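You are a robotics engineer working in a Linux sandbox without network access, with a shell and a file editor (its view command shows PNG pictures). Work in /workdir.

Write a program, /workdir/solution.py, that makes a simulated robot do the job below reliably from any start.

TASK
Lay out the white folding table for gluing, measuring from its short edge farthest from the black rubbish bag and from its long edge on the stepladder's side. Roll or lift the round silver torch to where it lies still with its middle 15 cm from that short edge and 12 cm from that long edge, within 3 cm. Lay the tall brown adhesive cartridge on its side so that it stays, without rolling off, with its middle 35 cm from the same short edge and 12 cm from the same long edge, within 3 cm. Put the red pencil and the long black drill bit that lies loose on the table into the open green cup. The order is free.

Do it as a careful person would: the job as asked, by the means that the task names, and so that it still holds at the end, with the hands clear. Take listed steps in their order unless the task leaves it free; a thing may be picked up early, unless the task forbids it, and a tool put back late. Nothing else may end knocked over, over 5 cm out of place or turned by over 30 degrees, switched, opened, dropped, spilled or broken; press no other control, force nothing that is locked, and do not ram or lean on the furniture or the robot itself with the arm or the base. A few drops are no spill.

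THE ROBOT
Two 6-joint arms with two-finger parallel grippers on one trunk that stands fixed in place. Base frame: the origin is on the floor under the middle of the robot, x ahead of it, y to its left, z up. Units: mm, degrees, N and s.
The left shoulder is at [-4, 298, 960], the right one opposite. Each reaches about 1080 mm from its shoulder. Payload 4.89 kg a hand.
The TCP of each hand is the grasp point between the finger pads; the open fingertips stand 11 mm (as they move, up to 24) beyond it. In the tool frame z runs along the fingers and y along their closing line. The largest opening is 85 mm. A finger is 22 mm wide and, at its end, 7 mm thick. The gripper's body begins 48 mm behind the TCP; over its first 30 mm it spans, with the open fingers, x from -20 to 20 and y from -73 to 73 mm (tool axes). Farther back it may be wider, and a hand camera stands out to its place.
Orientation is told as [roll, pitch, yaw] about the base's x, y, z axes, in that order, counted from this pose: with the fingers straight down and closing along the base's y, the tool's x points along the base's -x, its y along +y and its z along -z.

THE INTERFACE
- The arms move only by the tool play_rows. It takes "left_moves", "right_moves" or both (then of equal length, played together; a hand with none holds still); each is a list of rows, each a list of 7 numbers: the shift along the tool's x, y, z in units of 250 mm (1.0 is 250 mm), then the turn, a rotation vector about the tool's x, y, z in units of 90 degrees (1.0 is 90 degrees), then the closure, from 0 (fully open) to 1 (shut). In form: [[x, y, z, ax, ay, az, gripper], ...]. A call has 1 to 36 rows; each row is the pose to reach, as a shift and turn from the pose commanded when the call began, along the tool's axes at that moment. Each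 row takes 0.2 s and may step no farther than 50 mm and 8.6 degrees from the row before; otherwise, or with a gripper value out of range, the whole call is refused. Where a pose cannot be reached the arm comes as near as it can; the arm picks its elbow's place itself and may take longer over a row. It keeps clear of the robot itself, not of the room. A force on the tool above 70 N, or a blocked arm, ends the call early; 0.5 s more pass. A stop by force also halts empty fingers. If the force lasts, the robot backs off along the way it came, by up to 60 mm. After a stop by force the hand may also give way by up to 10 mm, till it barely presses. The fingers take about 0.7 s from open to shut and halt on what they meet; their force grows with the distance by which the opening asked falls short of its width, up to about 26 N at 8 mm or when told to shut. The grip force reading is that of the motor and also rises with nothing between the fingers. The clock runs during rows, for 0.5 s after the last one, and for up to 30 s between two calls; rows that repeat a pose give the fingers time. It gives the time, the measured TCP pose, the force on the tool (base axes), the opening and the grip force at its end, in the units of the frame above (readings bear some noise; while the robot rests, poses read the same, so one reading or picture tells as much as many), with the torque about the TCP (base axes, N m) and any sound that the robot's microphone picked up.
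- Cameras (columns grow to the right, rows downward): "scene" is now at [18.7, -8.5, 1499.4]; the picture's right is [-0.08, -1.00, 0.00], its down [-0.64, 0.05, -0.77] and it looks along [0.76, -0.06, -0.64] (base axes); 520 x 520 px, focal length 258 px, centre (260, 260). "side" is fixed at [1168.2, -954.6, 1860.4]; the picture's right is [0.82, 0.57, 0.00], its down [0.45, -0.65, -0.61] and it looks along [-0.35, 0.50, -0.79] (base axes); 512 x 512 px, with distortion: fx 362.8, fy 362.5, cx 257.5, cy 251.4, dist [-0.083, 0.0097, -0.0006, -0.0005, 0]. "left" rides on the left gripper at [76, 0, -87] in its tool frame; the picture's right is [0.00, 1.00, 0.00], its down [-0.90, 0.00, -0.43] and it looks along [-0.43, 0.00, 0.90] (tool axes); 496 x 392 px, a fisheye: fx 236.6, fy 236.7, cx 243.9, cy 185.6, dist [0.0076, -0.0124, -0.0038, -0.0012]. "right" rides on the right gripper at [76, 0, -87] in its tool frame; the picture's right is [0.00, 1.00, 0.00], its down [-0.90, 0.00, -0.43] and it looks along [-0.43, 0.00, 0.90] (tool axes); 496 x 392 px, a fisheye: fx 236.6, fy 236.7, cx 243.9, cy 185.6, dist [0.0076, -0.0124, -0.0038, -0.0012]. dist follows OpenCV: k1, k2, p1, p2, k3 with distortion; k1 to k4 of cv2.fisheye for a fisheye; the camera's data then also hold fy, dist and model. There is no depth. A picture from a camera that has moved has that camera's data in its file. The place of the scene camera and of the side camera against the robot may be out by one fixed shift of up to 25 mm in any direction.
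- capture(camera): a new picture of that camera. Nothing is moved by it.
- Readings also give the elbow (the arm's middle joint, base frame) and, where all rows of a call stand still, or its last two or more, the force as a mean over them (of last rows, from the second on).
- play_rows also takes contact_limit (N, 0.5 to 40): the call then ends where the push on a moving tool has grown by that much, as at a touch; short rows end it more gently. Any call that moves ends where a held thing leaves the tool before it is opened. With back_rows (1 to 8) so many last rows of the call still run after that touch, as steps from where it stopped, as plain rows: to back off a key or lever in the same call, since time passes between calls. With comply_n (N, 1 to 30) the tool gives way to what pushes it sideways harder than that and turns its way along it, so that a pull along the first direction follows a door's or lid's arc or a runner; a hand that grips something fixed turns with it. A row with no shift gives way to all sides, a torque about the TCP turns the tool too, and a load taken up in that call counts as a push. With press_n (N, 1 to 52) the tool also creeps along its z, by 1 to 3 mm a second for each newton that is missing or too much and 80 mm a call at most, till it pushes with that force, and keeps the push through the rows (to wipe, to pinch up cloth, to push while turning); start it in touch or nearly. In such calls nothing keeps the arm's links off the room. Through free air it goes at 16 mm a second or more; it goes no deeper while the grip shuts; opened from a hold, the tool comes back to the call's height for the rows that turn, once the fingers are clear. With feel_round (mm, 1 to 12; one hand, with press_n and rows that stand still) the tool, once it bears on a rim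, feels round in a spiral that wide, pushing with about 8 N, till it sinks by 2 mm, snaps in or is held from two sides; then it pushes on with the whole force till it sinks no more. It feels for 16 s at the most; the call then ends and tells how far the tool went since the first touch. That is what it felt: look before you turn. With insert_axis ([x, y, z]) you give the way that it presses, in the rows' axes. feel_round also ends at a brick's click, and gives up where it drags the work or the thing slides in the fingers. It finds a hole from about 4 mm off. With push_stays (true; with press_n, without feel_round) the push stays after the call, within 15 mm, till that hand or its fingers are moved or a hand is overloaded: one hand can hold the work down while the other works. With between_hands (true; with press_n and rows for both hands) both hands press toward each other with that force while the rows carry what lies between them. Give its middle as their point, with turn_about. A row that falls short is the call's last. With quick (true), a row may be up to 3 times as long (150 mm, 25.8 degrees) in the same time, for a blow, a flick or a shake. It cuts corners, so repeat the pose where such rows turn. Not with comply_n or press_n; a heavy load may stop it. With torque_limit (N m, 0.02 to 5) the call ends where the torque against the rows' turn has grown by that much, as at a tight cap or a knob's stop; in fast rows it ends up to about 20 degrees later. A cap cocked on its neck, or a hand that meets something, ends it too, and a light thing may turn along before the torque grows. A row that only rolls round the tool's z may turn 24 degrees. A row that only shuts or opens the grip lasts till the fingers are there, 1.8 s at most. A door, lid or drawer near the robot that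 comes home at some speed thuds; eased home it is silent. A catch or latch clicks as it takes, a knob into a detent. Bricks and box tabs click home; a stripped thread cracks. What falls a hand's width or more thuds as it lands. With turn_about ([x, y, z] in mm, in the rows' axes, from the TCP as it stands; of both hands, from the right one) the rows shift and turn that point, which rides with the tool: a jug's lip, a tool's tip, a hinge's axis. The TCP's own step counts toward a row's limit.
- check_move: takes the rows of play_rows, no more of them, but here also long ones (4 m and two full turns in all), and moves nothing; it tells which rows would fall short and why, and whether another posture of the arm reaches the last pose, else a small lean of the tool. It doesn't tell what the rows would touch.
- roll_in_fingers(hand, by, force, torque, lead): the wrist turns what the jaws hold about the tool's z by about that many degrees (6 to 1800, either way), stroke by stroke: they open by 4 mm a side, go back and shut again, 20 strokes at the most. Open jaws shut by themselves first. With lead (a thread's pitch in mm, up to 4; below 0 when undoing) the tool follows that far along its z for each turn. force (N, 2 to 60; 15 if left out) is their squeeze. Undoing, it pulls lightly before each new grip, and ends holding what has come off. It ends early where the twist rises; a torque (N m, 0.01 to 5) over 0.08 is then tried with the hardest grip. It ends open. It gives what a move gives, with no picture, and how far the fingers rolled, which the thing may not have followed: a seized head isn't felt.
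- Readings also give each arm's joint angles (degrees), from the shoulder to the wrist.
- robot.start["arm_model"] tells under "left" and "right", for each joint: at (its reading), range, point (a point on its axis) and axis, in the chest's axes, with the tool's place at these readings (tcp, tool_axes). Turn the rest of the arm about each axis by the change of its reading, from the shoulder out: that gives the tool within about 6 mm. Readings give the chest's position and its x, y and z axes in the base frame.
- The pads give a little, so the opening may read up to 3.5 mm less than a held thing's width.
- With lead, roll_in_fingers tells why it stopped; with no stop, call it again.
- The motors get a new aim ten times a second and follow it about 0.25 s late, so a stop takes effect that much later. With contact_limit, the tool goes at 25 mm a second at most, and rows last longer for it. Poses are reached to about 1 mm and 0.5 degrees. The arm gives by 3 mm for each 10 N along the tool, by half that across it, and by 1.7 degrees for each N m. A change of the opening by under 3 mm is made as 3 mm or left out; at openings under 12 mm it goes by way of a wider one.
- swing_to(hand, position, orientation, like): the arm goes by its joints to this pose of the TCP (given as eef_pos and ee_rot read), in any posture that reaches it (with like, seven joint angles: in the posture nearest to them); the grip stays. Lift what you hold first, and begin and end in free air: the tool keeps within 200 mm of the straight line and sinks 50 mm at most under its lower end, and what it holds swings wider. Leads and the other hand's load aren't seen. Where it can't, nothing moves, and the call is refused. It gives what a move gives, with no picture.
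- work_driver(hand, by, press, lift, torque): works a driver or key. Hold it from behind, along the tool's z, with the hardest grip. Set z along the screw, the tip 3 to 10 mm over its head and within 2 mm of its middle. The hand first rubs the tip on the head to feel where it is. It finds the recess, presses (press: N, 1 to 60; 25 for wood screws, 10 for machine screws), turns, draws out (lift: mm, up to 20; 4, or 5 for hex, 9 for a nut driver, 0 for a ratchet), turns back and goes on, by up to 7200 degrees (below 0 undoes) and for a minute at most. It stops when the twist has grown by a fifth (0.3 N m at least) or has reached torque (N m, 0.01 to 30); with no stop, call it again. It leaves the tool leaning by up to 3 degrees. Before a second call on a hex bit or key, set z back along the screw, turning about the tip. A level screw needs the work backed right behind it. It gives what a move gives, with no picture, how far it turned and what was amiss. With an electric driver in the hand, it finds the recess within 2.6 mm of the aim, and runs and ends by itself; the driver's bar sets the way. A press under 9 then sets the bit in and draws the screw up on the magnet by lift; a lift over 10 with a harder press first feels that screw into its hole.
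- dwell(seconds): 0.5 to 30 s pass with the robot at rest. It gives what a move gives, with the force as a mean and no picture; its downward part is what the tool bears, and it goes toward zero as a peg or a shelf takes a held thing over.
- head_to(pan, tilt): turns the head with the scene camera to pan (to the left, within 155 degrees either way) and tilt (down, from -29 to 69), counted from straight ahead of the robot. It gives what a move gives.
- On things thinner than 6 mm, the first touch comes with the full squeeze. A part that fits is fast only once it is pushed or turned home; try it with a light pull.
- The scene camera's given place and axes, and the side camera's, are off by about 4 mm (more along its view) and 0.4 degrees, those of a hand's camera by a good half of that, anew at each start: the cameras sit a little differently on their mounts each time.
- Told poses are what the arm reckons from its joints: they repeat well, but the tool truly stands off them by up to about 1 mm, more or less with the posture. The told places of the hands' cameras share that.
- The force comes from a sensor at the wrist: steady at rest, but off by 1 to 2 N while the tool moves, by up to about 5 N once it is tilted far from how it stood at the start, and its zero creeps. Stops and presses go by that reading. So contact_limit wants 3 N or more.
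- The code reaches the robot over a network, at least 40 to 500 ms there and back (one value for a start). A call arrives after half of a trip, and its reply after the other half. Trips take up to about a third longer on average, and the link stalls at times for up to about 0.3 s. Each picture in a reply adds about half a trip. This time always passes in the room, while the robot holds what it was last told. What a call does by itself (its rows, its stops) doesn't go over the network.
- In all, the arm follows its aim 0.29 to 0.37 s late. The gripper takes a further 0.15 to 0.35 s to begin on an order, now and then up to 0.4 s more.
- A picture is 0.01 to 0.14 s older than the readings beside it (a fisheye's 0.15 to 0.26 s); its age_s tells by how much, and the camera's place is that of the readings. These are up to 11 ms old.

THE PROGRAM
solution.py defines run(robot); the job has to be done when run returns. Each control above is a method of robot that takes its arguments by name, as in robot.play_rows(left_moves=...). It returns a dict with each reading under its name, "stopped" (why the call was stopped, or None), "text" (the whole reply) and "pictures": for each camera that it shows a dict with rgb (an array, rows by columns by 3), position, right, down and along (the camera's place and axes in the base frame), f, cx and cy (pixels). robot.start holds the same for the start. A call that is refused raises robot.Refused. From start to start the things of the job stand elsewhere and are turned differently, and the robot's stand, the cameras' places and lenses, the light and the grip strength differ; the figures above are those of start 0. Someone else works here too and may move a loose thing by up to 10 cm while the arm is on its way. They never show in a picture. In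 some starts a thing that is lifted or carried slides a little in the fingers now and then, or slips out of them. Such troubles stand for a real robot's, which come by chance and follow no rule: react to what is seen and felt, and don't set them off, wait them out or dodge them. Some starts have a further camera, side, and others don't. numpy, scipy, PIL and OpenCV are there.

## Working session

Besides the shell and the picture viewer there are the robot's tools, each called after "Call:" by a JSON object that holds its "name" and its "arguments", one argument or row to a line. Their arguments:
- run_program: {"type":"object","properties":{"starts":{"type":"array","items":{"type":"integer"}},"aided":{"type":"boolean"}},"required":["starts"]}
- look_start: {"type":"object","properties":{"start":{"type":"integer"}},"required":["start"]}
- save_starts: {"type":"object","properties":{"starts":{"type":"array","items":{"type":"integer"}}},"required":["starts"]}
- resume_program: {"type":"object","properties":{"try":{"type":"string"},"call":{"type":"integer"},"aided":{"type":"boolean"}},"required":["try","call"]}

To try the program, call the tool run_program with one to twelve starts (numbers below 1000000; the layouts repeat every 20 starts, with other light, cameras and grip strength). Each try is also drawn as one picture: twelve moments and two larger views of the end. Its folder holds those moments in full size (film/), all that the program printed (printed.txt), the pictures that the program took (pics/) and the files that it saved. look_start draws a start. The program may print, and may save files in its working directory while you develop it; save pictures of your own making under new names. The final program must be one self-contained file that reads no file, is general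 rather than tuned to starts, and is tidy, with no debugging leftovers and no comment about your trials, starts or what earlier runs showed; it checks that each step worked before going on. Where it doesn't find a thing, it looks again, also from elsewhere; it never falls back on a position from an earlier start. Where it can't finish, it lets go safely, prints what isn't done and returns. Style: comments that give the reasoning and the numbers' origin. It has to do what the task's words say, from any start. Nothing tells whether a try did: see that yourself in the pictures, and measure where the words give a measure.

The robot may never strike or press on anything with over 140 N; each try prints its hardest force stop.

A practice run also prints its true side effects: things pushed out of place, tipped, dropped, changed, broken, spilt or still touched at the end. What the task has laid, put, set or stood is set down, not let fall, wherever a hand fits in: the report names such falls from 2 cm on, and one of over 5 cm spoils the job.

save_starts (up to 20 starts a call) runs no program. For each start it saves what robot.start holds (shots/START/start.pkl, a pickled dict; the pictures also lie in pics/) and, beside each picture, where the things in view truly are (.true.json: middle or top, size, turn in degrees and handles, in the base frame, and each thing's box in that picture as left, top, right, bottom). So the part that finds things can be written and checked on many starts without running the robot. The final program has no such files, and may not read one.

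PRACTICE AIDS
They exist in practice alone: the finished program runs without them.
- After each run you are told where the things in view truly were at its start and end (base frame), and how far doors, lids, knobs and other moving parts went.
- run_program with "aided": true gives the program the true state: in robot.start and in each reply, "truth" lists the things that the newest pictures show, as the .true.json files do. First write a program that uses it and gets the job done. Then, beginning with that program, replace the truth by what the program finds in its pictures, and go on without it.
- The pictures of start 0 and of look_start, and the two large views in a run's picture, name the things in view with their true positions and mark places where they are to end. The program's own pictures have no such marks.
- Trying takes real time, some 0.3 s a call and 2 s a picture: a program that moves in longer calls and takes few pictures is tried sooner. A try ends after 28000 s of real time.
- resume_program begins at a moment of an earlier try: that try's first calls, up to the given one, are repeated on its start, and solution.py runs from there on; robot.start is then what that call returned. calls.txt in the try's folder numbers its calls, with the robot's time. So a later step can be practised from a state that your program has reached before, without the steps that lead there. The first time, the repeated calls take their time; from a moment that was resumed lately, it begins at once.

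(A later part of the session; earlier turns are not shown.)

View /workdir/v/a.png

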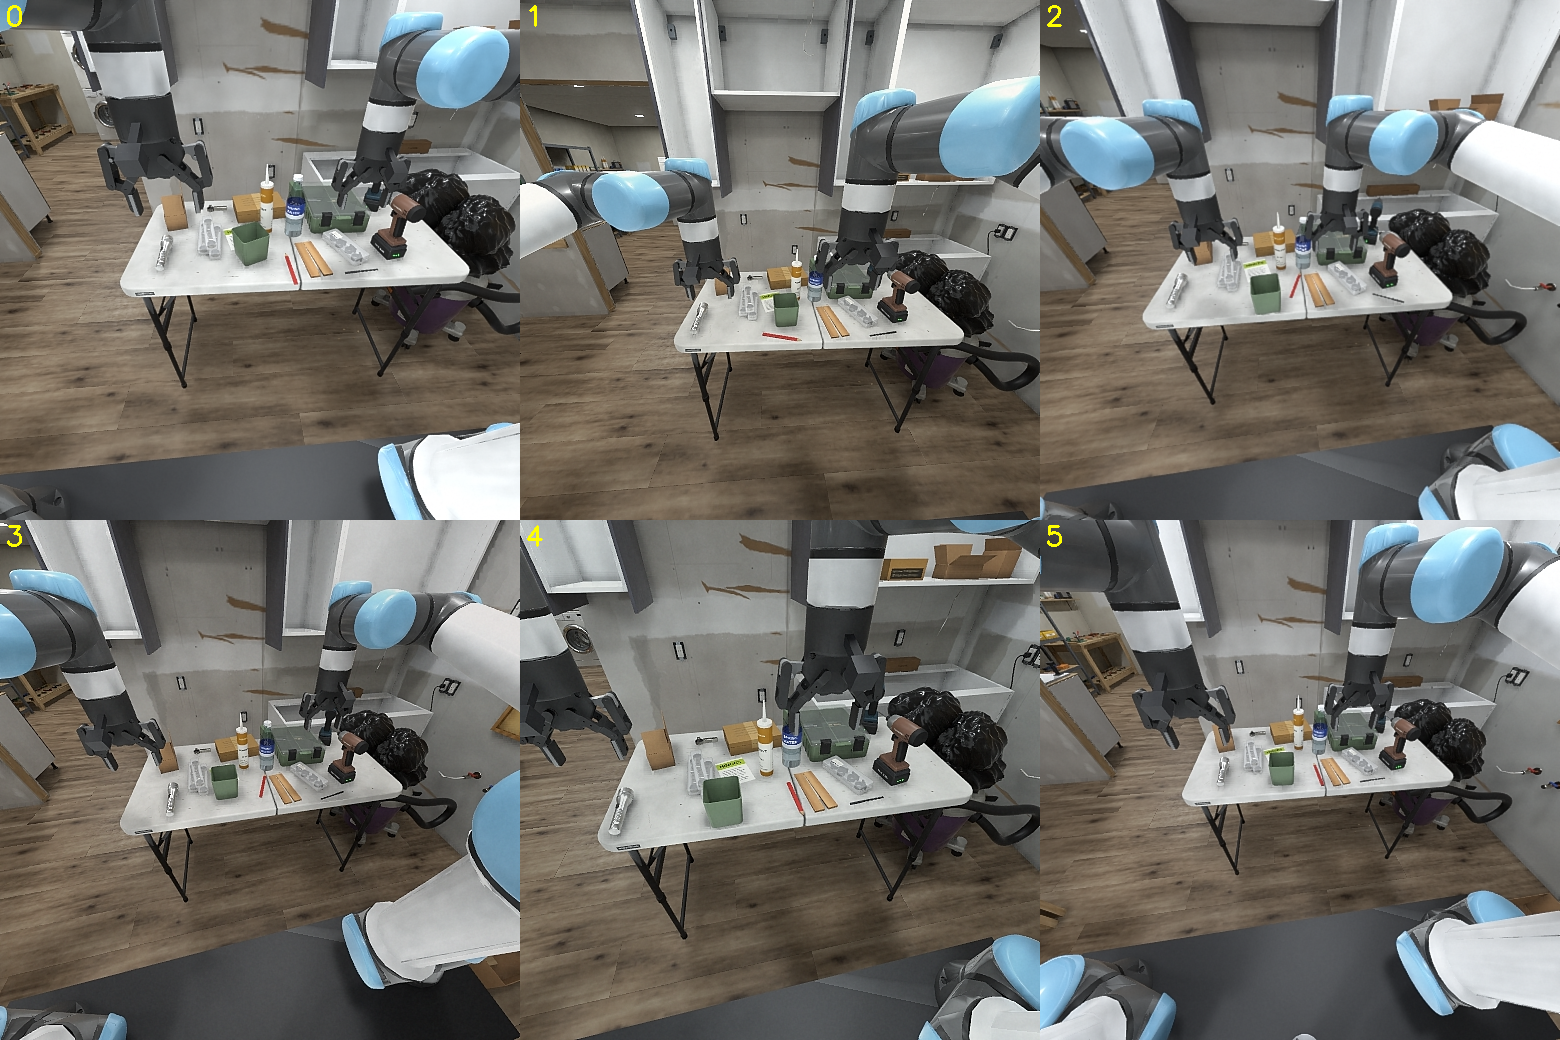

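View /workdir/v/b.png

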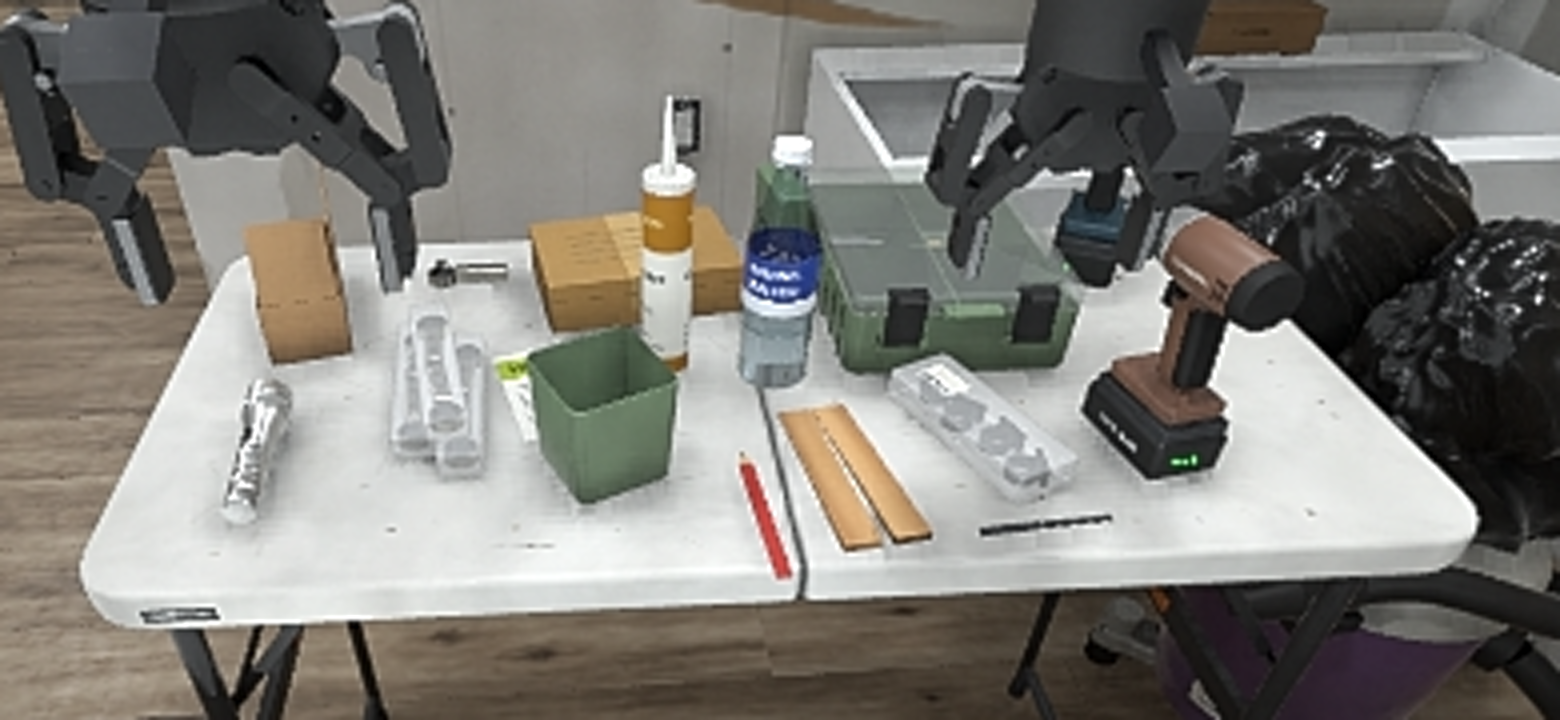

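View /workdir/v/c.png

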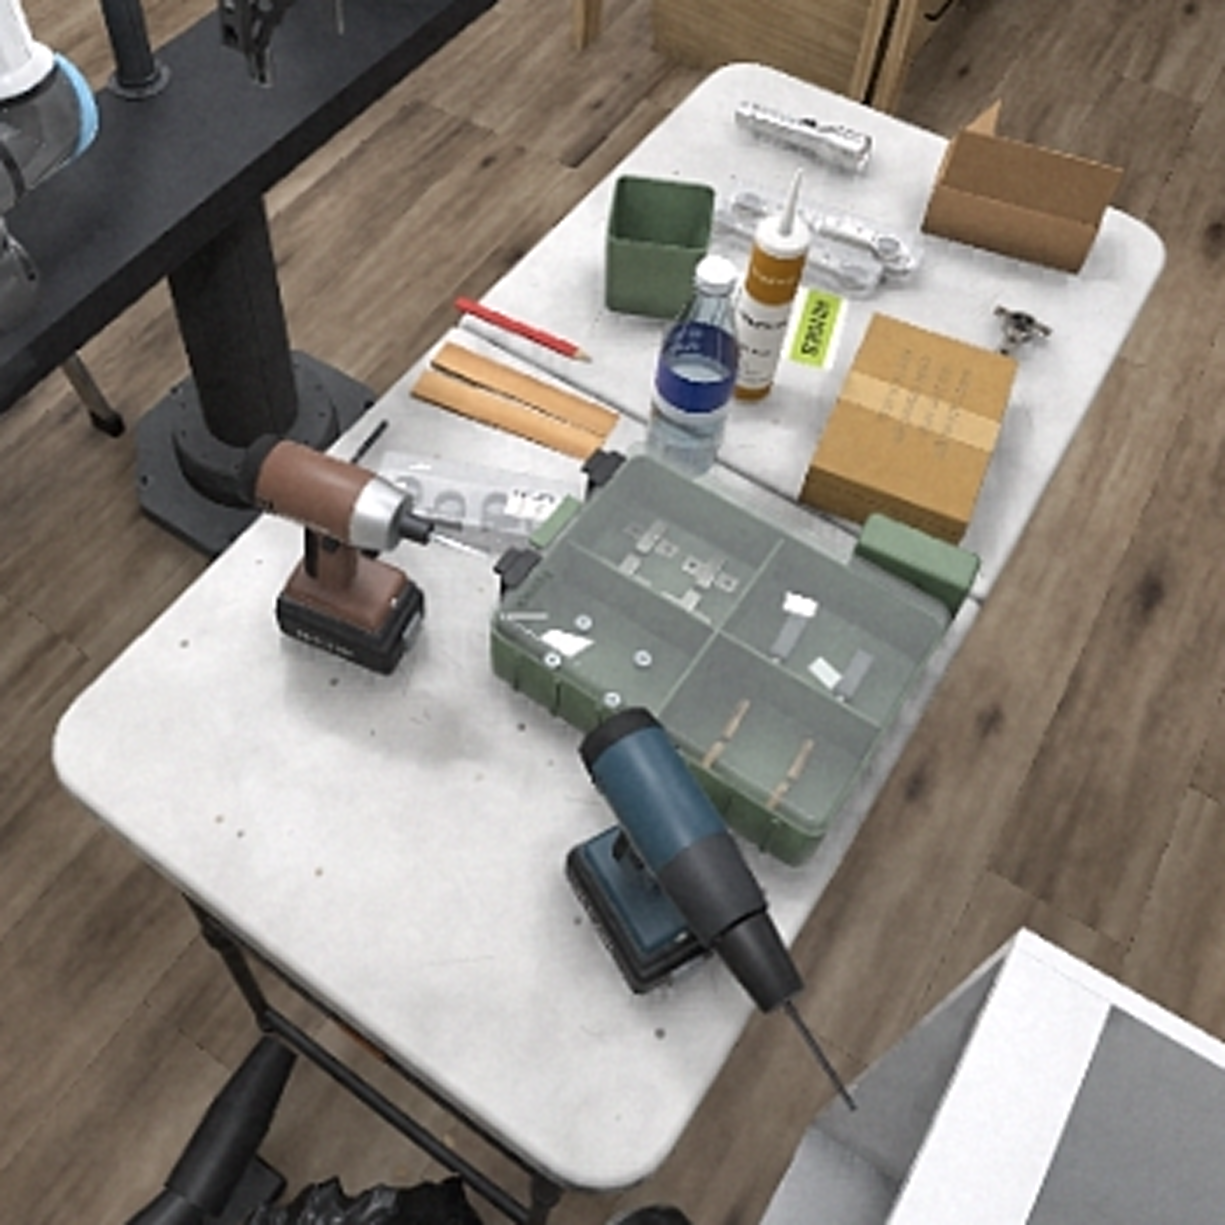

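```bash
cd /workdir; cat > geo.py <<'E'
import numpy as np, cv2, pickle, json, glob
def project(p, P):
    P=np.asarray(P,float); d=P-np.asarray(p['position'])
    x=d@np.asarray(p['right']); y=d@np.asarray(p['down']); z=d@np.asarray(p['along'])
    m=p.get('model'); fy=p.get('fy',p['f'])
    if m=='fisheye':
        r=np.hypot(x,y); t=np.arctan2(r,z); k=p['dist']; t2=t*t
        s=t*(1+t2*(k[0]+t2*(k[1]+t2*(k[2]+t2*k[3]))))/np.maximum(r,1e-9)
        u,v=x*s,y*s
        u=np.where(t>1.25,1e3,u)
    else:
        z=np.maximum(z,1e-6);u,v=x/z,y/z
        if m=='radial':
            k1,k2,p1,p2,k3=p['dist']; r2=u*u+v*v; g=1+r2*(k1+r2*(k2+r2*k3))
            u,v=u*g+2*p1*u*v+p2*(r2+2*u*u), v*g+p1*(r2+2*v*v)+2*p2*u*v
    return np.stack([u*p['f']+p['cx'],v*fy+p['cy']],-1)
def ortho(p,x0,x1,y0,y1,z,res):
    xs=np.arange(x1,x0,-res); ys=np.arange(y1,y0,-res)
    X,Y=np.meshgrid(xs,ys,indexing='ij')
    uv=project(p,np.stack([X,Y,np.full_like(X,z,dtype=float)],-1)).astype(np.float32)
    return cv2.remap(p['rgb'],uv[...,0],uv[...,1],cv2.INTER_CUBIC)
def truth(s):
    th={}
    for f in glob.glob(f'shots/{s}/pics/*.true.json'):
        for t in json.load(open(f))['things']: th[t['name']]=t
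    return th
TAB={2:(844,-100),3:(844,-200),13:(894,-150),14:(844,-150),16:(894,-150)}
def table(s):
    t=truth(s)
    return tuple(t['folding table']['top'][:2]) if 'folding table' in t else TAB[s%20]
E
python3 - <<'E'
import sys; sys.path.insert(0,'/workdir')
from geo import *
import os; os.chdir('/workdir')
ims=[]
for s in range(20):
    t=truth(s); tx,ty=table(s)
    im=np.full((420,760,3),255,np.uint8)
    res=1.6
    def P(x,y): return (int((ty+633-y)/res),int((tx+100-x)/res)+100)
    im=np.full((400,760,3),255,np.uint8)
    cv2.rectangle(im,P(tx+100,ty+613),P(tx-300,ty-613),(0,0,0),1)
    def box(c,sz,yaw,col):
        a=np.radians(yaw); u=np.array([np.cos(a),np.sin(a)]); v=np.array([-u[1],u[0]])
        pts=[P(*(np.array(c[:2])+u*sz[0]/2*i+v*sz[1]/2*j)) for i,j in((1,1),(1,-1),(-1,-1),(-1,1))]
        cv2.polylines(im,[np.array(pts)],True,col,2)
    for n,col in (('torch',(128,128,128)),('carpenter pencil',(0,0,255)),('green parts cup',(0,160,0)),('twist drill bit',(0,0,0))):
        box(t[n]['centre'],t[n]['size'],t[n]['yaw'],col)
    cv2.circle(im,P(*t['adhesive cartridge']['centre'][:2]),int(24/res),(0,100,200),2)
    cv2.circle(im,P(tx-14,ty-15),int(36/res),(255,0,0),2)
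    box((tx-184,ty-35),(200,34),6,(0,180,255));box((tx-179,ty-75),(200,34),9,(0,180,255));box((tx-139,ty-190),(190,70),22,(180,180,180));box((tx-164,ty-350),(124,80),10,(50,50,150))
    box((tx-50,ty+335),(190,110),0,(180,180,180))
    for g in (463,263): cv2.circle(im,P(tx-180,ty+g),int(30/res),(255,0,255),1)
    cv2.putText(im,f'{s} {tx},{ty}',(5,125),0,0.7,(0,0,0),2)
    ims.append(cv2.resize(im[100:370],None,fx=.66,fy=.66,interpolation=cv2.INTER_AREA))
ims.append(ims[0]*0)
cv2.imwrite('v/a.png',np.vstack([np.hstack(ims[i:i+3]) for i in range(0,21,3)]))
E
```

```text
(no output)
```

View /workdir/v/a.png

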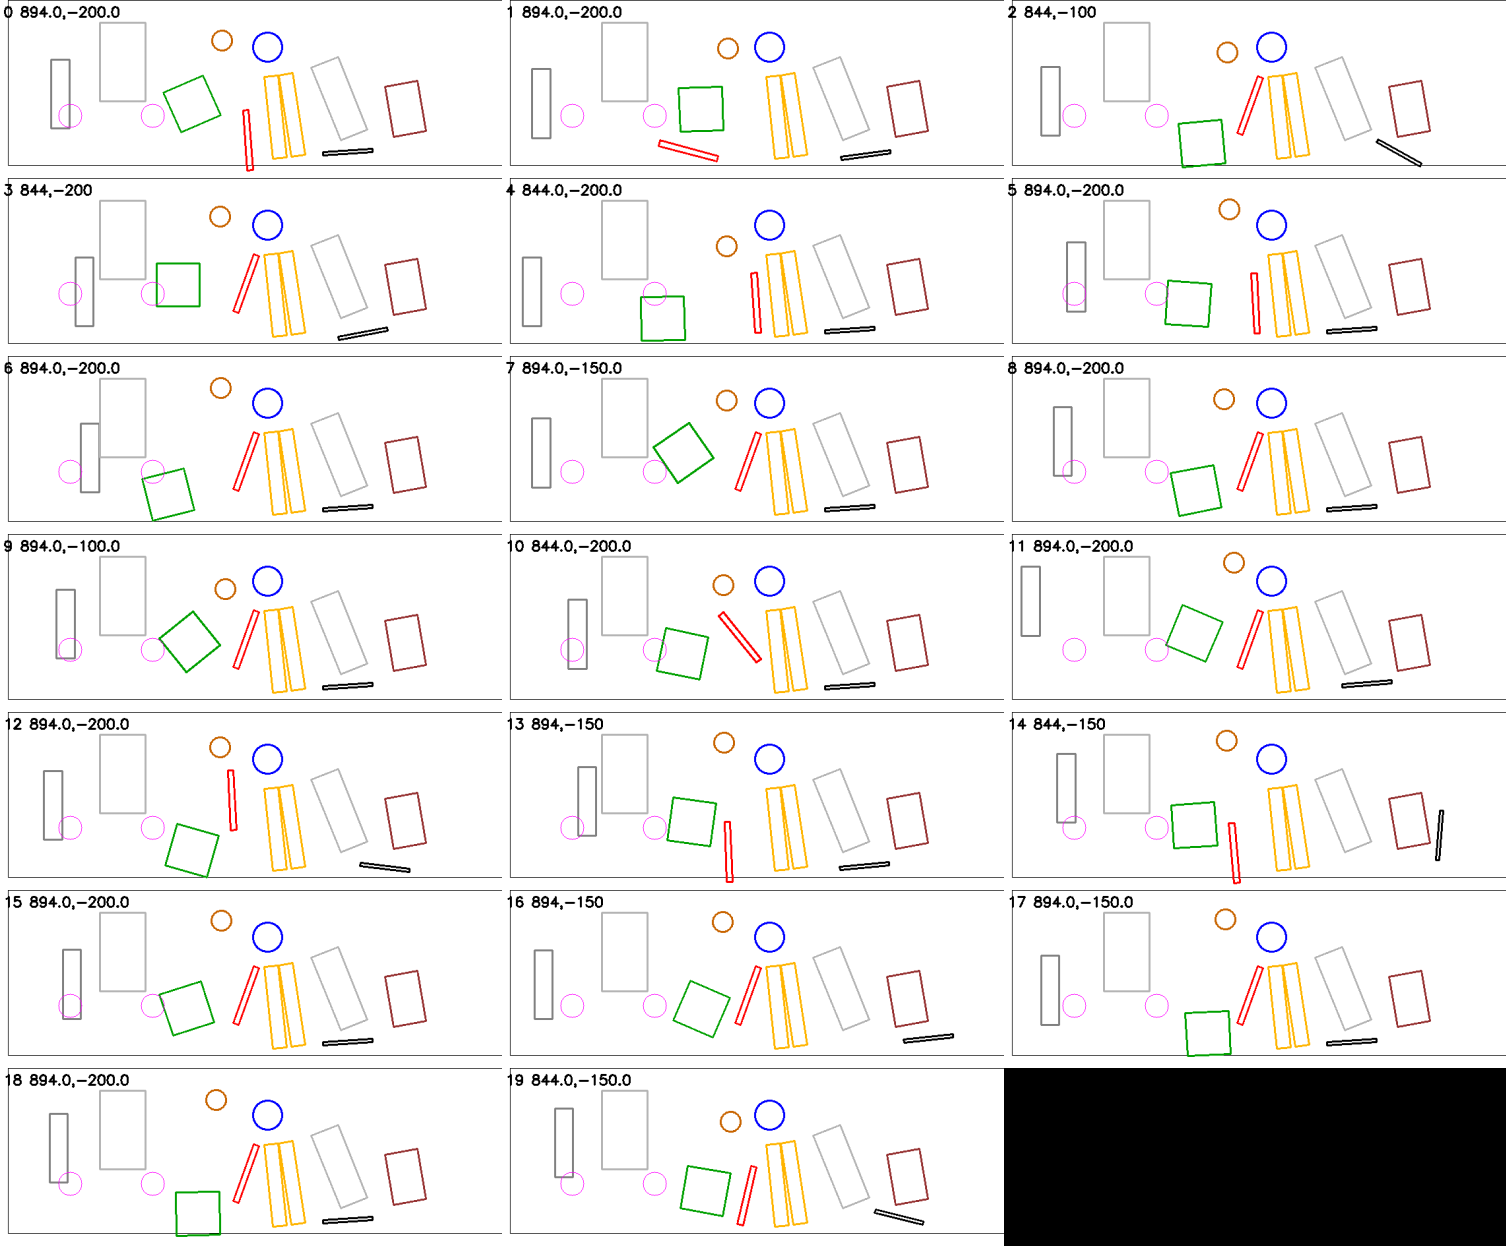

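```bash
cd /workdir; cat > solution.py <<'E'
import numpy as np, pickle, time
from scipy.spatial.transform import Rotation as Rot
R0=np.diag([-1.,1,-1])
def rot(rpy): return Rot.from_euler('xyz',rpy,degrees=True).as_matrix()@R0
class B:
    def __init__(s,robot): s.r=robot; s.last=robot.start; s.log=[]
    def pose(s,h): return np.array(s.last[h+'_eef_pos']),rot(s.last[h+'_ee_rot'])
    def rows(s,h,p,R,g,n):
        p0,Rc=s.pose(h); d=Rc.T@(np.array(p)-p0); w=Rot.from_matrix(Rc.T@R).as_rotvec(degrees=True)
        if n is None: return int(max(1,np.ceil(np.linalg.norm(d)/40),np.ceil(np.linalg.norm(w)/8)))
        return [list(d*(i/n)/250)+list(w*(i/n)/90)+[g] for i in range(1,n+1)]
    def go(s,**t):
        n=max(s.rows(h,*v,None) for h,v in t.items())
        t0=time.time()
        s.last=s.r.play_rows(**{h+'_moves':s.rows(h,*v,n) for h,v in t.items()})
        print('go',time.time()-t0,list(s.last.get('pictures',{})),s.last['text'])
        s.log.append(s.last)
    def cap(s,c):
        t0=time.time()
        r=s.r.capture(camera=c); print('cap',time.time()-t0,list(r),r['text']); s.log.append(r)
def run(robot):
    b=B(robot)
    print([a for a in dir(robot) if not a.startswith('_')])
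    b.go(left=((600,420,1240),rot([0,-15,0]),0),right=((600,-480,1240),rot([0,-15,0]),0))
    b.cap('left'); b.cap('right'); b.cap('scene')
    b.go(left=((780,330,1230),rot([0,-25,0]),0),right=((780,-400,1230),rot([0,-25,0]),0))
    b.cap('left'); b.cap('right')
    b.go(left=((780,130,1230),rot([0,-25,0]),0),right=((780,-200,1230),rot([0,-25,0]),0))
    b.cap('left'); b.cap('right')
    b.go(left=((760,200,1050),rot([0,-15,0]),0),right=((660,-250,1050),rot([0,-15,0]),0))
    b.cap('left'); b.cap('right')
    p,R=b.pose('left')
    r=robot.check_move(left_moves=[[0,0,-2,0,0,0,0],[-2,0,-2,0,0,0,0]]); print(r)
    pickle.dump(b.log,open('log.pkl','wb'))
E
```

```text
(no output)
```

Call:
{"name": "run_program", "arguments": {
  "starts": [4],
  "aided": true
}}

```text
start 4: the program ran to its end; ended at 15 s after 14 calls; force stops 0; side effects: none; picture: runs/002_start4/film.png
truly, at the start (base frame, mm): torch middle [668.0, 360.0, 902.0], turned 0.0 degrees; folding table top [844.0, -200.0, 880.0], turned -90.0 degrees; adhesive cartridge middle [778.0, -111.0, 1022.0], turned 115.0 degrees; carpenter pencil middle [641.0, -183.0, 883.0], turned -176.0 degrees; green parts cup middle [603.0, 43.0, 935.0], turned -89.0 degrees; twist drill bit middle [575.0, -410.0, 884.0], turned -86.0 degrees
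truly, at the end (base frame, mm): torch middle [668.0, 360.0, 902.0], turned 0.0 degrees; folding table top [844.0, -200.0, 880.0], turned -90.0 degrees; adhesive cartridge middle [778.0, -111.0, 1022.0], turned 115.0 degrees; carpenter pencil middle [641.0, -183.0, 883.0], turned -176.0 degrees; green parts cup middle [603.0, 43.0, 935.0], turned -89.0 degrees; twist drill bit middle [575.0, -410.0, 884.0], turned -86.0 degrees; hinge pack middle [810.0, 125.0, 919.0], turned 9.0 degrees; cedar shim middle [660.0, -235.0, 884.0], turned 6.0 degrees; cedar shim middle [665.0, -275.0, 884.0], turned 9.0 degrees; hinge pack middle [820.0, 150.0, 893.0], turned 3.0 degrees; open hinge carton front flap middle [911.0, 270.0, 986.0], turned to 62.0 degrees (shut 0.0, open 120.0); hinge pack middle [790.0, 102.0, 893.0], turned 1.0 degrees; water bottle middle [830.0, -215.0, 1001.0], turned -115.0 degrees; lid middle [830.0, -215.0, 1120.0], turned -115.0 degrees; organizer left latch middle [807.0, -339.0, 957.0], turned to 0.0 degrees (shut 0.0, open 60.0); plinth clip pack middle [705.0, -390.0, 896.0], turned 22.0 degrees
truly, parts that move: impact driver direction switch slides from 0 (shut) to 7 (open) mm: 0 at the start, 0 to 0 on the way, 0 at the end; impact driver chuck turns from 0 (shut) to 360 (open) degrees: 0 at the start, 0 to 0 on the way, 0 at the end; impact driver trigger slides from 0 (shut) to 8 (open) mm: -0 at the start, -0 to -0 on the way, -0 at the end; organizer right latch turns from 0 (shut) to 60 (open) degrees: 0 at the start, 0 to 0 on the way, 0 at the end; impact driver battery release catch turns from 0 (shut) to 14 (open) degrees: -0 at the start, -0 to -0 on the way, -0 at the end; organizer left latch turns from 0 (shut) to 60 (open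) degrees: 0 at the start, 0 to 0 on the way, 0 at the end; open hinge carton front flap turns from 0 (shut) to 120 (open) degrees: 62 at the start, 62 to 62 on the way, 62 at the end; organizer lid turns from 0 (shut) to 105 (open) degrees: -0 at the start, -0 to -0 on the way, -0 at the end
reaches the last pose from here)', 'truth': [{'name': 'torch', 'centre': [668.0, 360.0, 902.0], 'size': [167.0, 44.0, 44.0], 'yaw': 0.0, 'tilt': 0, 'foot_top_z': [880.0, 924.0], 'handles': [[645.0, 359.0, 898.0]]}, {'name': 'folding table', 'top': [844.0, -200.0, 880.0], 'size': [1147.0, 540.0], 'yaw': -90.0}, {'name': 'adhesive cartridge', 'centre': [778.0, -111.0, 1022.0], 'size': [48.0, 48.0, 285.0], 'yaw': 115.0, 'tilt': 0, 'foot_top_z': [880.0, 1165.0]}, {'name': 'carpenter pencil', 'centre': [641.0, -183.0, 883.0], 'size': [145.0, 14.0, 7.0], 'yaw': -176.0, 'tilt': 0, 'foot_top_z': [880.0, 887.0]}, {'name': 'green parts cup', 'centre': [603.0, 43.0, 935.0], 'size': [105.0, 105.0, 110.0], 'yaw': -89.0, 'tilt': 0, 'foot_top_z': [880.0, 990.0]}, {'name': 'twist drill bit', 'centre': [575.0, -410.0, 884.0], 'size': [120.0, 8.0, 8.0], 'yaw': -86.0, 'tilt': 0, 'foot_top_z': [880.0, 888.0]}, {'name': 'hinge pack', 'centre': [810.0, 125.0, 919.0], 'size': [210.0, 42.0, 26.0], 'yaw': 9.0, 'tilt': 0, 'foot_top_z': [906.0, 932.0]}, {'name': 'cedar shim', 'centre': [660.0, -235.0, 884.0], 'size': [200.0, 34.0, 9.0], 'yaw': 6.0, 'tilt': 0, 'foot_top_z': [880.0, 889.0]}, {'name': 'cedar shim', 'centre': [665.0, -275.0, 884.0], 'size': [200.0, 34.0, 9.0], 'yaw': 9.0, 'tilt': 0, 'foot_top_z': [880.0, 889.0]}, {'name': 'hinge pack', 'centre': [820.0, 150.0, 893.0], 'size': [210.0, 42.0, 26.0], 'yaw': 3.0, 'tilt': 0, 'foot_top_z': [880.0, 906.0]}, {'name': 'open hinge carton front flap', 'centre':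 [911.0, 270.0, 986.0], 'handles': [[924.0, 273.0, 1011.0]], 'moves': 'turns', 'axis': [0.21, -0.98, 0.0], 'pivot': [893.0, 266.0, 951.0], 'now': 62.0, 'shut_open': [0.0, 120.0]}, {'name': 'hinge pack', 'centre': [790.0, 102.0, 893.0], 'size': [210.0, 42.0, 26.0], 'yaw': 1.0, 'tilt': 0, 'foot_top_z': [880.0, 906.0]}, {'name': 'water bottle', 'centre': [830.0, -215.0, 1001.0], 'size': [72.0, 72.0, 243.0], 'yaw': -115.0, 'tilt': 0, 'foot_top_z': [880.0, 1123.0]}, {'name': 'lid', 'centre': [830.0, -215.0, 1120.0], 'size': [33.0, 33.0, 13.0], 'yaw': -115.0, 'tilt': 0, 'foot_top_z': [1113.0, 1126.0]}, {'name': 'organizer left latch', 'centre': [807.0, -339.0, 957.0], 'handles': [[799.0, -339.0, 975.0]], 'moves': 'turns', 'axis': [-0.03, -1.0, 0.0], 'pivot': [807.0, -339.0, 925.0], 'now': 0.0, 'shut_open': [0.0, 60.0]}, {'name': 'plinth clip pack', 'centre': [705.0, -390.0, 896.0], 'size': [190.0, 70.0, 32.0], 'yaw': 22.0, 'tilt': 0, 'foot_top_z': [880.0, 912.0]}], 'pictures': {}}
```

```bash
cd /workdir; ls -R runs/002_start4; cut -c1-400 runs/002_start4/printed.txt | grep -v "^left_\|^right_\|^chest" | head -80; cat runs/002_start4/calls.txt | cut -c1-200; sed -n 2,22p runs/002_start4/printed.txt | cut -c1-300; tail -1 runs/002_start4/printed.txt | cut -c1-900
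```

```text
runs/002_start4:
calls.txt
film
film.png
log.pkl
pics
printed.txt
solution.py

runs/002_start4/film:
00_0s.png
01_0s.png
02_4s.png
03_4s.png
04_4s.png
05_4s.png
06_10s.png
07_10s.png
08_10s.png
09_10s.png
10_15s.png
11_15s.png

runs/002_start4/pics:
000_left.json
000_left.png
000_right.json
000_right.png
000_scene.json
000_scene.png
000_side.json
000_side.png
002_left.json
002_left.png
003_right.json
003_right.png
004_scene.json
004_scene.png
006_left.json
006_left.png
007_right.json
007_right.png
010_left.json
010_left.png
011_right.json
011_right.png
013_left.json
013_left.png
014_right.json
014_right.png
['Refused', 'start']
go 3.648615598678589 [] clock: 3.1
left joints allow a turn about the tool's z of: [160.0, -190.0]
right joints allow a turn about the tool's z of: [190.0, -150.0]
head pan, tilt: [-11.2, 39.9]
cap 1.1448328495025635 ['stopped', 'text', 'taken', 'truth', 'pictures'] taken
cap 1.3914670944213867 ['stopped', 'text', 'taken', 'truth', 'pictures'] taken
cap 1.1570947170257568 ['stopped', 'text', 'taken', 'truth', 'pictures'] taken
go 2.5960142612457275 [] clock: 6.8
left joints allow a turn about the tool's z of: [170.0, -170.0]
right joints allow a turn about the tool's z of: [180.0, -160.0]
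head pan, tilt: [-11.2, 39.9]
cap 1.0902478694915771 ['stopped', 'text', 'taken', 'truth', 'pictures'] taken
cap 1.1403920650482178 ['stopped', 'text', 'taken', 'truth', 'pictures'] taken
go 2.3444321155548096 [] clock: 9.9
left joints allow a turn about the tool's z of: [180.0, -160.0]
right joints allow a turn about the tool's z of: [160.0, -180.0]
head pan, tilt: [-11.2, 39.9]
cap 1.286750316619873 ['stopped', 'text', 'taken', 'truth', 'pictures'] taken
cap 1.3018357753753662 ['stopped', 'text', 'taken', 'truth', 'pictures'] taken
go 2.9457223415374756 [] clock: 13.1
left joints allow a turn about the tool's z of: [180.0, -160.0]
right joints allow a turn about the tool's z of: [170.0, -170.0]
head pan, tilt: [-11.2, 39.9]
cap 1.2622106075286865 ['stopped', 'text', 'taken', 'truth', 'pictures'] taken
cap 1.433241605758667 ['stopped', 'text', 'taken', 'truth', 'pictures'] taken
{'stopped': None, 'text': 'left hand would fall short: row 1, 2 (row 1: joint 3 at its end (1 is at the shoulder); short by 111.0 mm and 0.0 degrees; no clear posture reaches the last pose from here)', 'left hand would fall short': 'row 1, 2 (row 1: joint 3 at its end (1 is at the shoulder); short by 111.0 mm and 0.0 degrees; no clear posture reaches the last pose from here)', 'truth': [{'name': '
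1 3.1 s play_rows
2 3.4 s capture
3 4.0 s capture
4 4.5 s capture
5 6.8 s play_rows
6 7.2 s capture
7 7.7 s capture
8 9.9 s play_rows
9 10.2 s capture
10 10.7 s capture
11 13.1 s play_rows
12 13.5 s capture
13 14.1 s capture
14 14.6 s check_move
go 3.648615598678589 [] clock: 3.1
left_eef_pos: [599.9, 420.2, 1240.3]
left_ee_rot: [-0.1, -14.8, 0.0]
left_wrist_force: [0.6, -0.7, -0.6]
left_wrist_torque: [0.09, 0.02, 0.01]
left_opening: 85.2
left_finger_force: 0.0
left_joint angles: [-16.3, -3.3, 0.0, 83.7, 94.6, 85.8, -15.8]
left_elbow: [38.0, 405.9, 1384.0]
right_eef_pos: [600.5, -480.3, 1240.5]
right_ee_rot: [0.0, -14.9, 0.2]
right_wrist_force: [0.3, -0.5, 0.8]
right_wrist_torque: [0.05, 0.09, 0.01]
right_opening: 85.2
right_finger_force: 0.1
right_joint angles: [-23.3, -2.8, 0.0, 83.0, 94.0, 84.2, -22.8]
right_elbow: [44.0, -405.2, 1385.1]
left joints allow a turn about the tool's z of: [160.0, -190.0]
right joints allow a turn about the tool's z of: [190.0, -150.0]
chest position: [0.0, -0.0, 960.0]
chest axes: [[1.0, 0.0, 0.0], [0.0, 1.0, 0.0], [0.0, 0.0, 1.0]]
{'stopped': None, 'text': 'left hand would fall short: row 1, 2 (row 1: joint 3 at its end (1 is at the shoulder); short by 111.0 mm and 0.0 degrees; no clear posture reaches the last pose from here)', 'left hand would fall short': 'row 1, 2 (row 1: joint 3 at its end (1 is at the shoulder); short by 111.0 mm and 0.0 degrees; no clear posture reaches the last pose from here)', 'truth': [{'name': 'torch', 'centre': [668.0, 360.0, 902.0], 'size': [167.0, 44.0, 44.0], 'yaw': 0.0, 'tilt': 0, 'foot_top_z': [880.0, 924.0], 'handles': [[645.0, 359.0, 898.0]]}, {'name': 'folding table', 'top': [844.0, -200.0, 880.0], 'size': [1147.0, 540.0], 'yaw': -90.0}, {'name': 'adhesive cartridge', 'centre': [778.0, -111.0, 1022.0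], 'size': [48.0, 48.0, 285.0], 'yaw': 115.0, 'tilt': 0, 'foot_top_z': [880.0, 1165.0]}, {'name': 'carpenter pencil', 'centre': [641.0, -183.0, 883.0], 'size': [145.0, 14.0, 7.0], 
```

View /workdir/runs/002_start4/film.png

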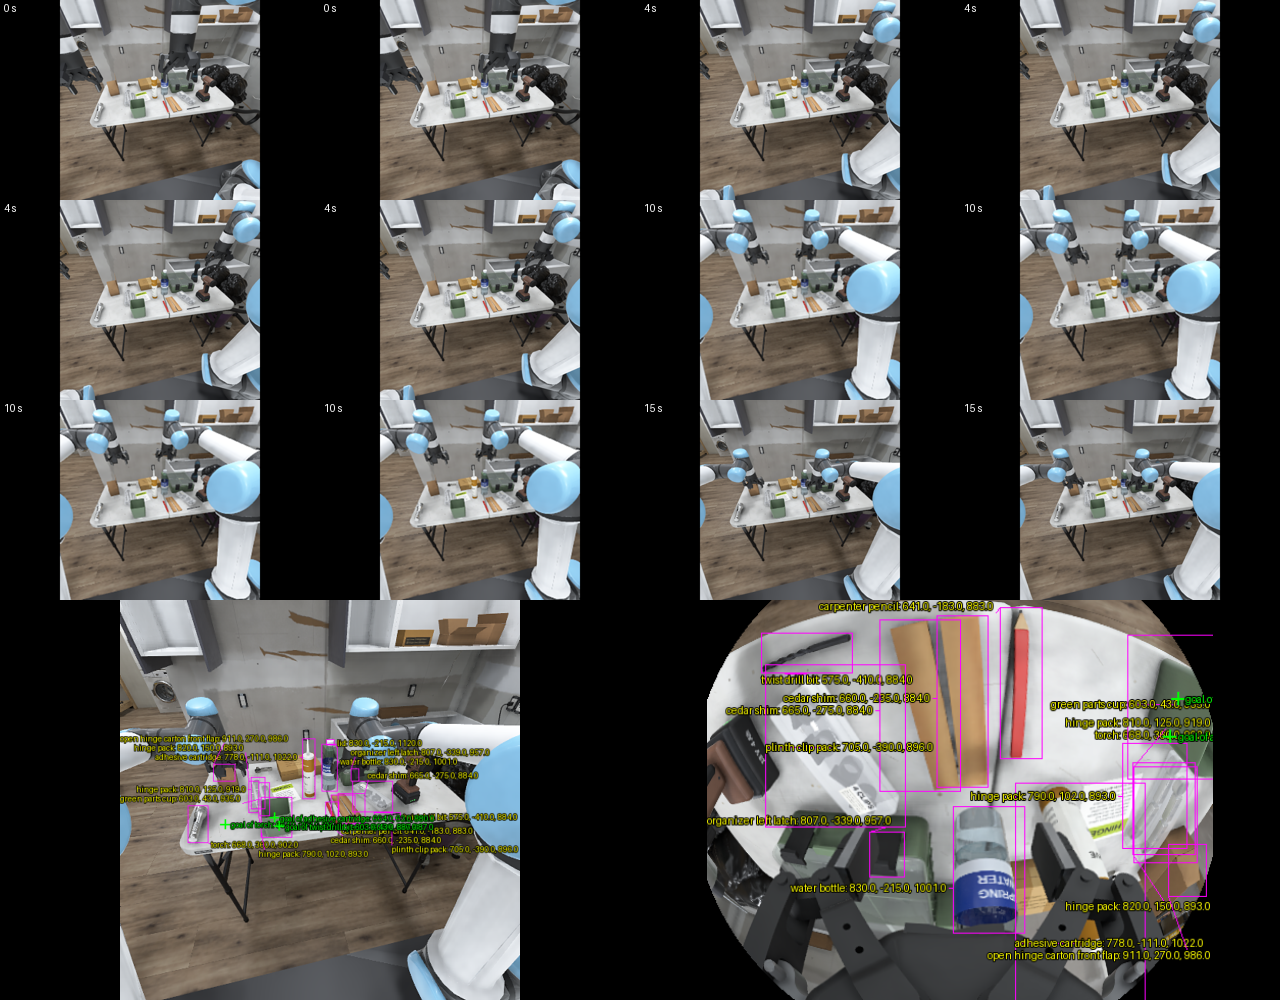

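```bash
cd /workdir; cat > pm.py <<'E'
import sys,glob,cv2,numpy as np
# montage of a run's pictures: pm.py rundir out ncols scale [patterns]
run,out,n,sc=sys.argv[1],sys.argv[2],int(sys.argv[3]),float(sys.argv[4])
fs=[f for p in sys.argv[5:] for f in sorted(glob.glob(f'{run}/pics/{p}*.png'))]
ims=[]
for f in fs:
    im=cv2.imread(f); 
    if im.shape[0]!=392: im=cv2.resize(im,(496,496))[60:452]
    im=cv2.resize(im,None,fx=sc,fy=sc,interpolation=cv2.INTER_CUBIC if sc>1 else cv2.INTER_AREA)
    cv2.putText(im,f.split('/')[-1][:-4],(5,18),0,0.55,(0,255,255),2); ims.append(im)
while len(ims)%n: ims.append(ims[0]*0)
cv2.imwrite(out,np.vstack([np.hstack(ims[i:i+n]) for i in range(0,len(ims),n)]))
E
python3 pm.py runs/002_start4 v/a.png 3 1 002 006 010 003 007 011; python3 pm.py runs/002_start4 v/b.png 2 1.6 013 014
```

```text
(no output)
```

View /workdir/v/a.png

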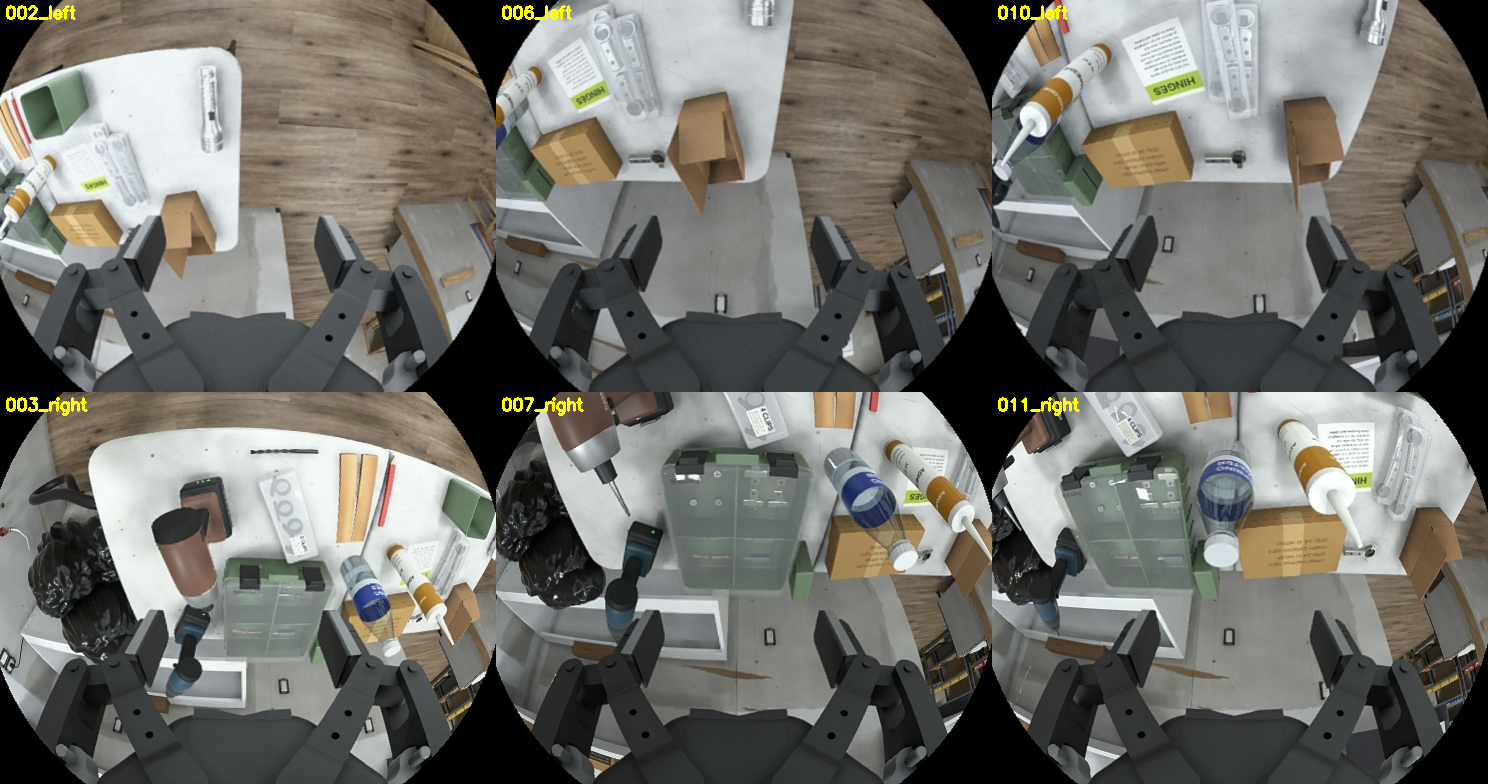

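View /workdir/v/b.png

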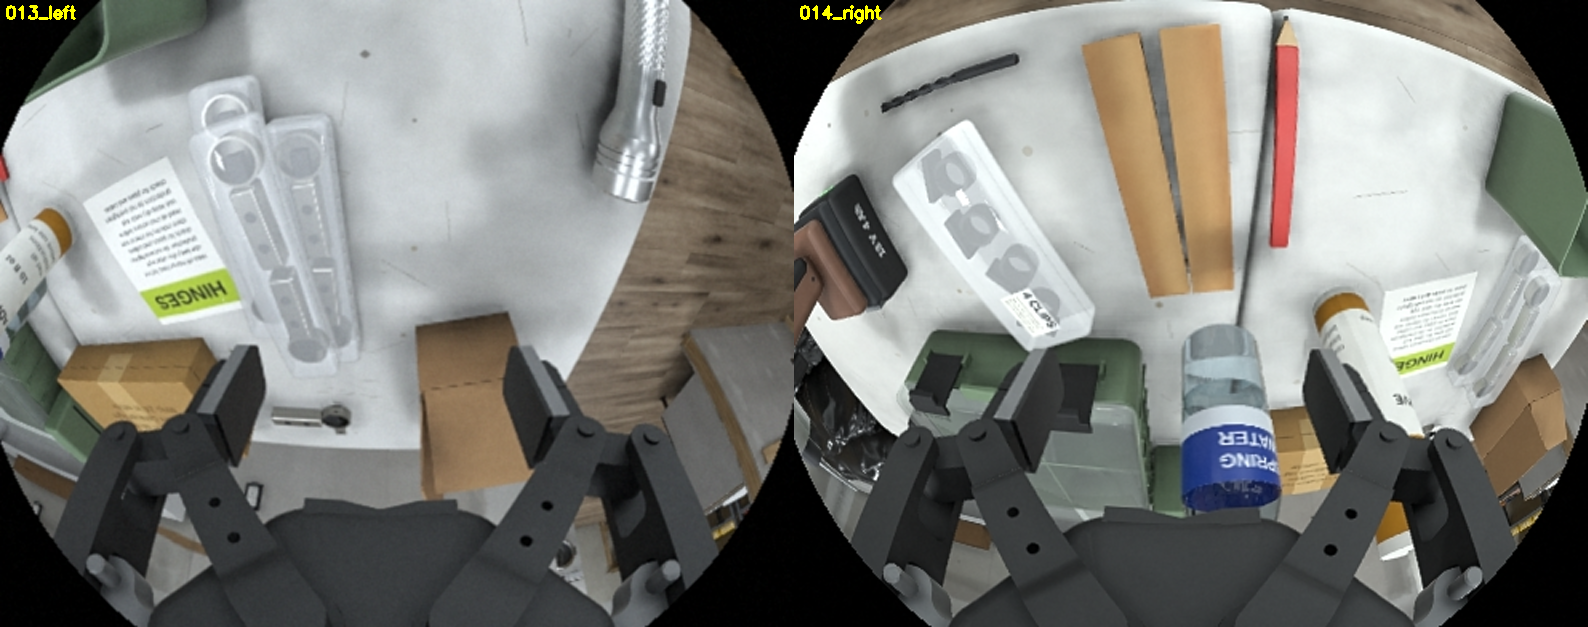

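```bash
cd /workdir; cat > lib0.py <<'E'
import numpy as np, pickle, time
from scipy.spatial.transform import Rotation as Rot
R0=np.diag([-1.,1,-1])
def rot(rpy): return Rot.from_euler('xyz',rpy,degrees=True).as_matrix()@R0
def turn(axis,deg): return Rot.from_rotvec(np.radians(deg)*np.asarray(axis,float)/np.linalg.norm(axis)).as_matrix()
def tool(yaw,pitch=0,roll=0): return turn([0,0,1],yaw)@turn([0,1,0],pitch)@turn([1,0,0],roll)@R0
class B:
    def __init__(s,robot):
        s.r=robot; s.last=robot.start; s.log=[]; s.g={'left':0,'right':0}; s.truth={}
        s.cmd={h:s.pose(h) for h in s.g}; s.upd(robot.start)
    def upd(s,r):
        for t in r.get('truth',[]): s.truth[t['name']]=t
    def pose(s,h): return np.array(s.last[h+'_eef_pos']),rot(s.last[h+'_ee_rot'])
    def go(s,h,p=None,R=None,w=None,v=40,om=8,hold=0,tag='',**kw):
        p0,Rc=s.cmd[h]
        p=p0 if p is None else np.array(p,float); R=Rc if R is None else R
        if w is not None: s.g[h]=float(np.clip(1-w/85,0,1))
        d=Rc.T@(p-p0); a=Rot.from_matrix(Rc.T@R).as_rotvec(degrees=True)
        n=int(max(1,np.ceil(np.linalg.norm(d)/v),np.ceil(np.linalg.norm(a)/om)))
        n=min(n,36-hold)
        rows=[list(d*(i/n)/250)+list(a*(i/n)/90)+[s.g[h]] for i in range(1,n+1)]
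        rows+=[rows[-1]]*hold
        s.last=r=s.r.play_rows(**{h+'_moves':rows},**kw); s.upd(r)
        pm,Rm=s.pose(h)
        s.cmd[h]=(pm,Rm) if r['stopped'] or np.linalg.norm(pm-p)>6 else (p,R)
        extra=[l for l in r['text'].split('\n') if not l.startswith(('left_','right_','chest','head','clock','left joints','right joints'))]
        print(tag,h,r['clock'],'to',p.round(1),'err',(pm-p).round(1),Rot.from_matrix(R.T@Rm).as_rotvec(degrees=True).round(1),'F',r[h+'_wrist_force'],'T',r[h+'_wrist_torque'],'open',r[h+'_opening'],r[h+'_finger_force'],'q',r[h+'_joint angles'],r['stopped'],extra)
        return r
    def cap(s,c):
        r=s.r.capture(camera=c); s.log.append((c,r,s.last)); s.upd(r)
    def show(s,*names):
        for n in names:
            t=s.truth[n]; print('   ',n,t['centre'],t['yaw'],t['tilt'],t['foot_top_z'])
    def save(s): pickle.dump(s.log,open('log.pkl','wb'))
E
cat > exp.py <<'E'
def run(robot):
    b=B(robot)
    b.go('left',(450,420,1250),tool(0)); b.go('right',(450,-350,1250),tool(0))
    # photograph the left gripper from its side and front with the right camera
    b.go('left',(450,120,1150),tool(0))
    b.go('right',(450,-170,1270),tool(90,-55)); b.cap('right')
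    b.go('left',R=tool(-90),w=50); b.cap('right')
    b.go('left',w=20,hold=3); b.cap('right')
    b.go('right',(450,-400,1300),tool(0))
    b.go('left',(600,150,1250),tool(0),w=85)
    C='adhesive cartridge'
    c=np.array(b.truth[C]['centre']); c[2]=880+140
    R=tool(-60,-60); z=R[:,2]
    b.go('left',c-z*130+[0,0,80],R,w=75); b.cap('left'); b.show(C)
    b.go('left',c-z*110); b.cap('left'); b.show(C)
    c=np.array(b.truth[C]['centre']); c[2]=880+140
    b.go('left',c-z*110)
    b.go('left',c-z*2,v=20); b.cap('left'); b.show(C)
    b.go('left',w=50,hold=3);b.show(C)
    b.go('left',w=0,hold=3);b.show(C)
    b.go('left',c+[0,0,20],v=10,hold=3); b.cap('left'); b.show(C)
    b.go('left',c+[0,0,140],v=20,hold=3); b.show(C)
    b.go('left',(700,200,1160),v=20); b.show(C)
    b.go('left',(660,200,1060),tool(-90,30),v=20,om=4,hold=3); b.cap('left'); b.cap('scene'); b.show(C)
    b.go('left',(660,180,930),v=15); b.cap('left'); b.cap('scene'); b.show(C)
    b.go('left',(660,180,895),v=3,contact_limit=3); b.show(C)
    b.go('left',hold=3); b.show(C)
    b.go('left',w=62,hold=3); b.show(C)
    p=b.cmd['left'][0]
    b.go('left',p+[0,0,120],v=15); b.cap('left'); b.show(C)
    r=robot.dwell(seconds=5); b.upd(r); b.show(C)
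    b.cap('scene');b.cap('left')
    b.save()
E
cat lib0.py exp.py > solution.py
```

```text
(no output)
```

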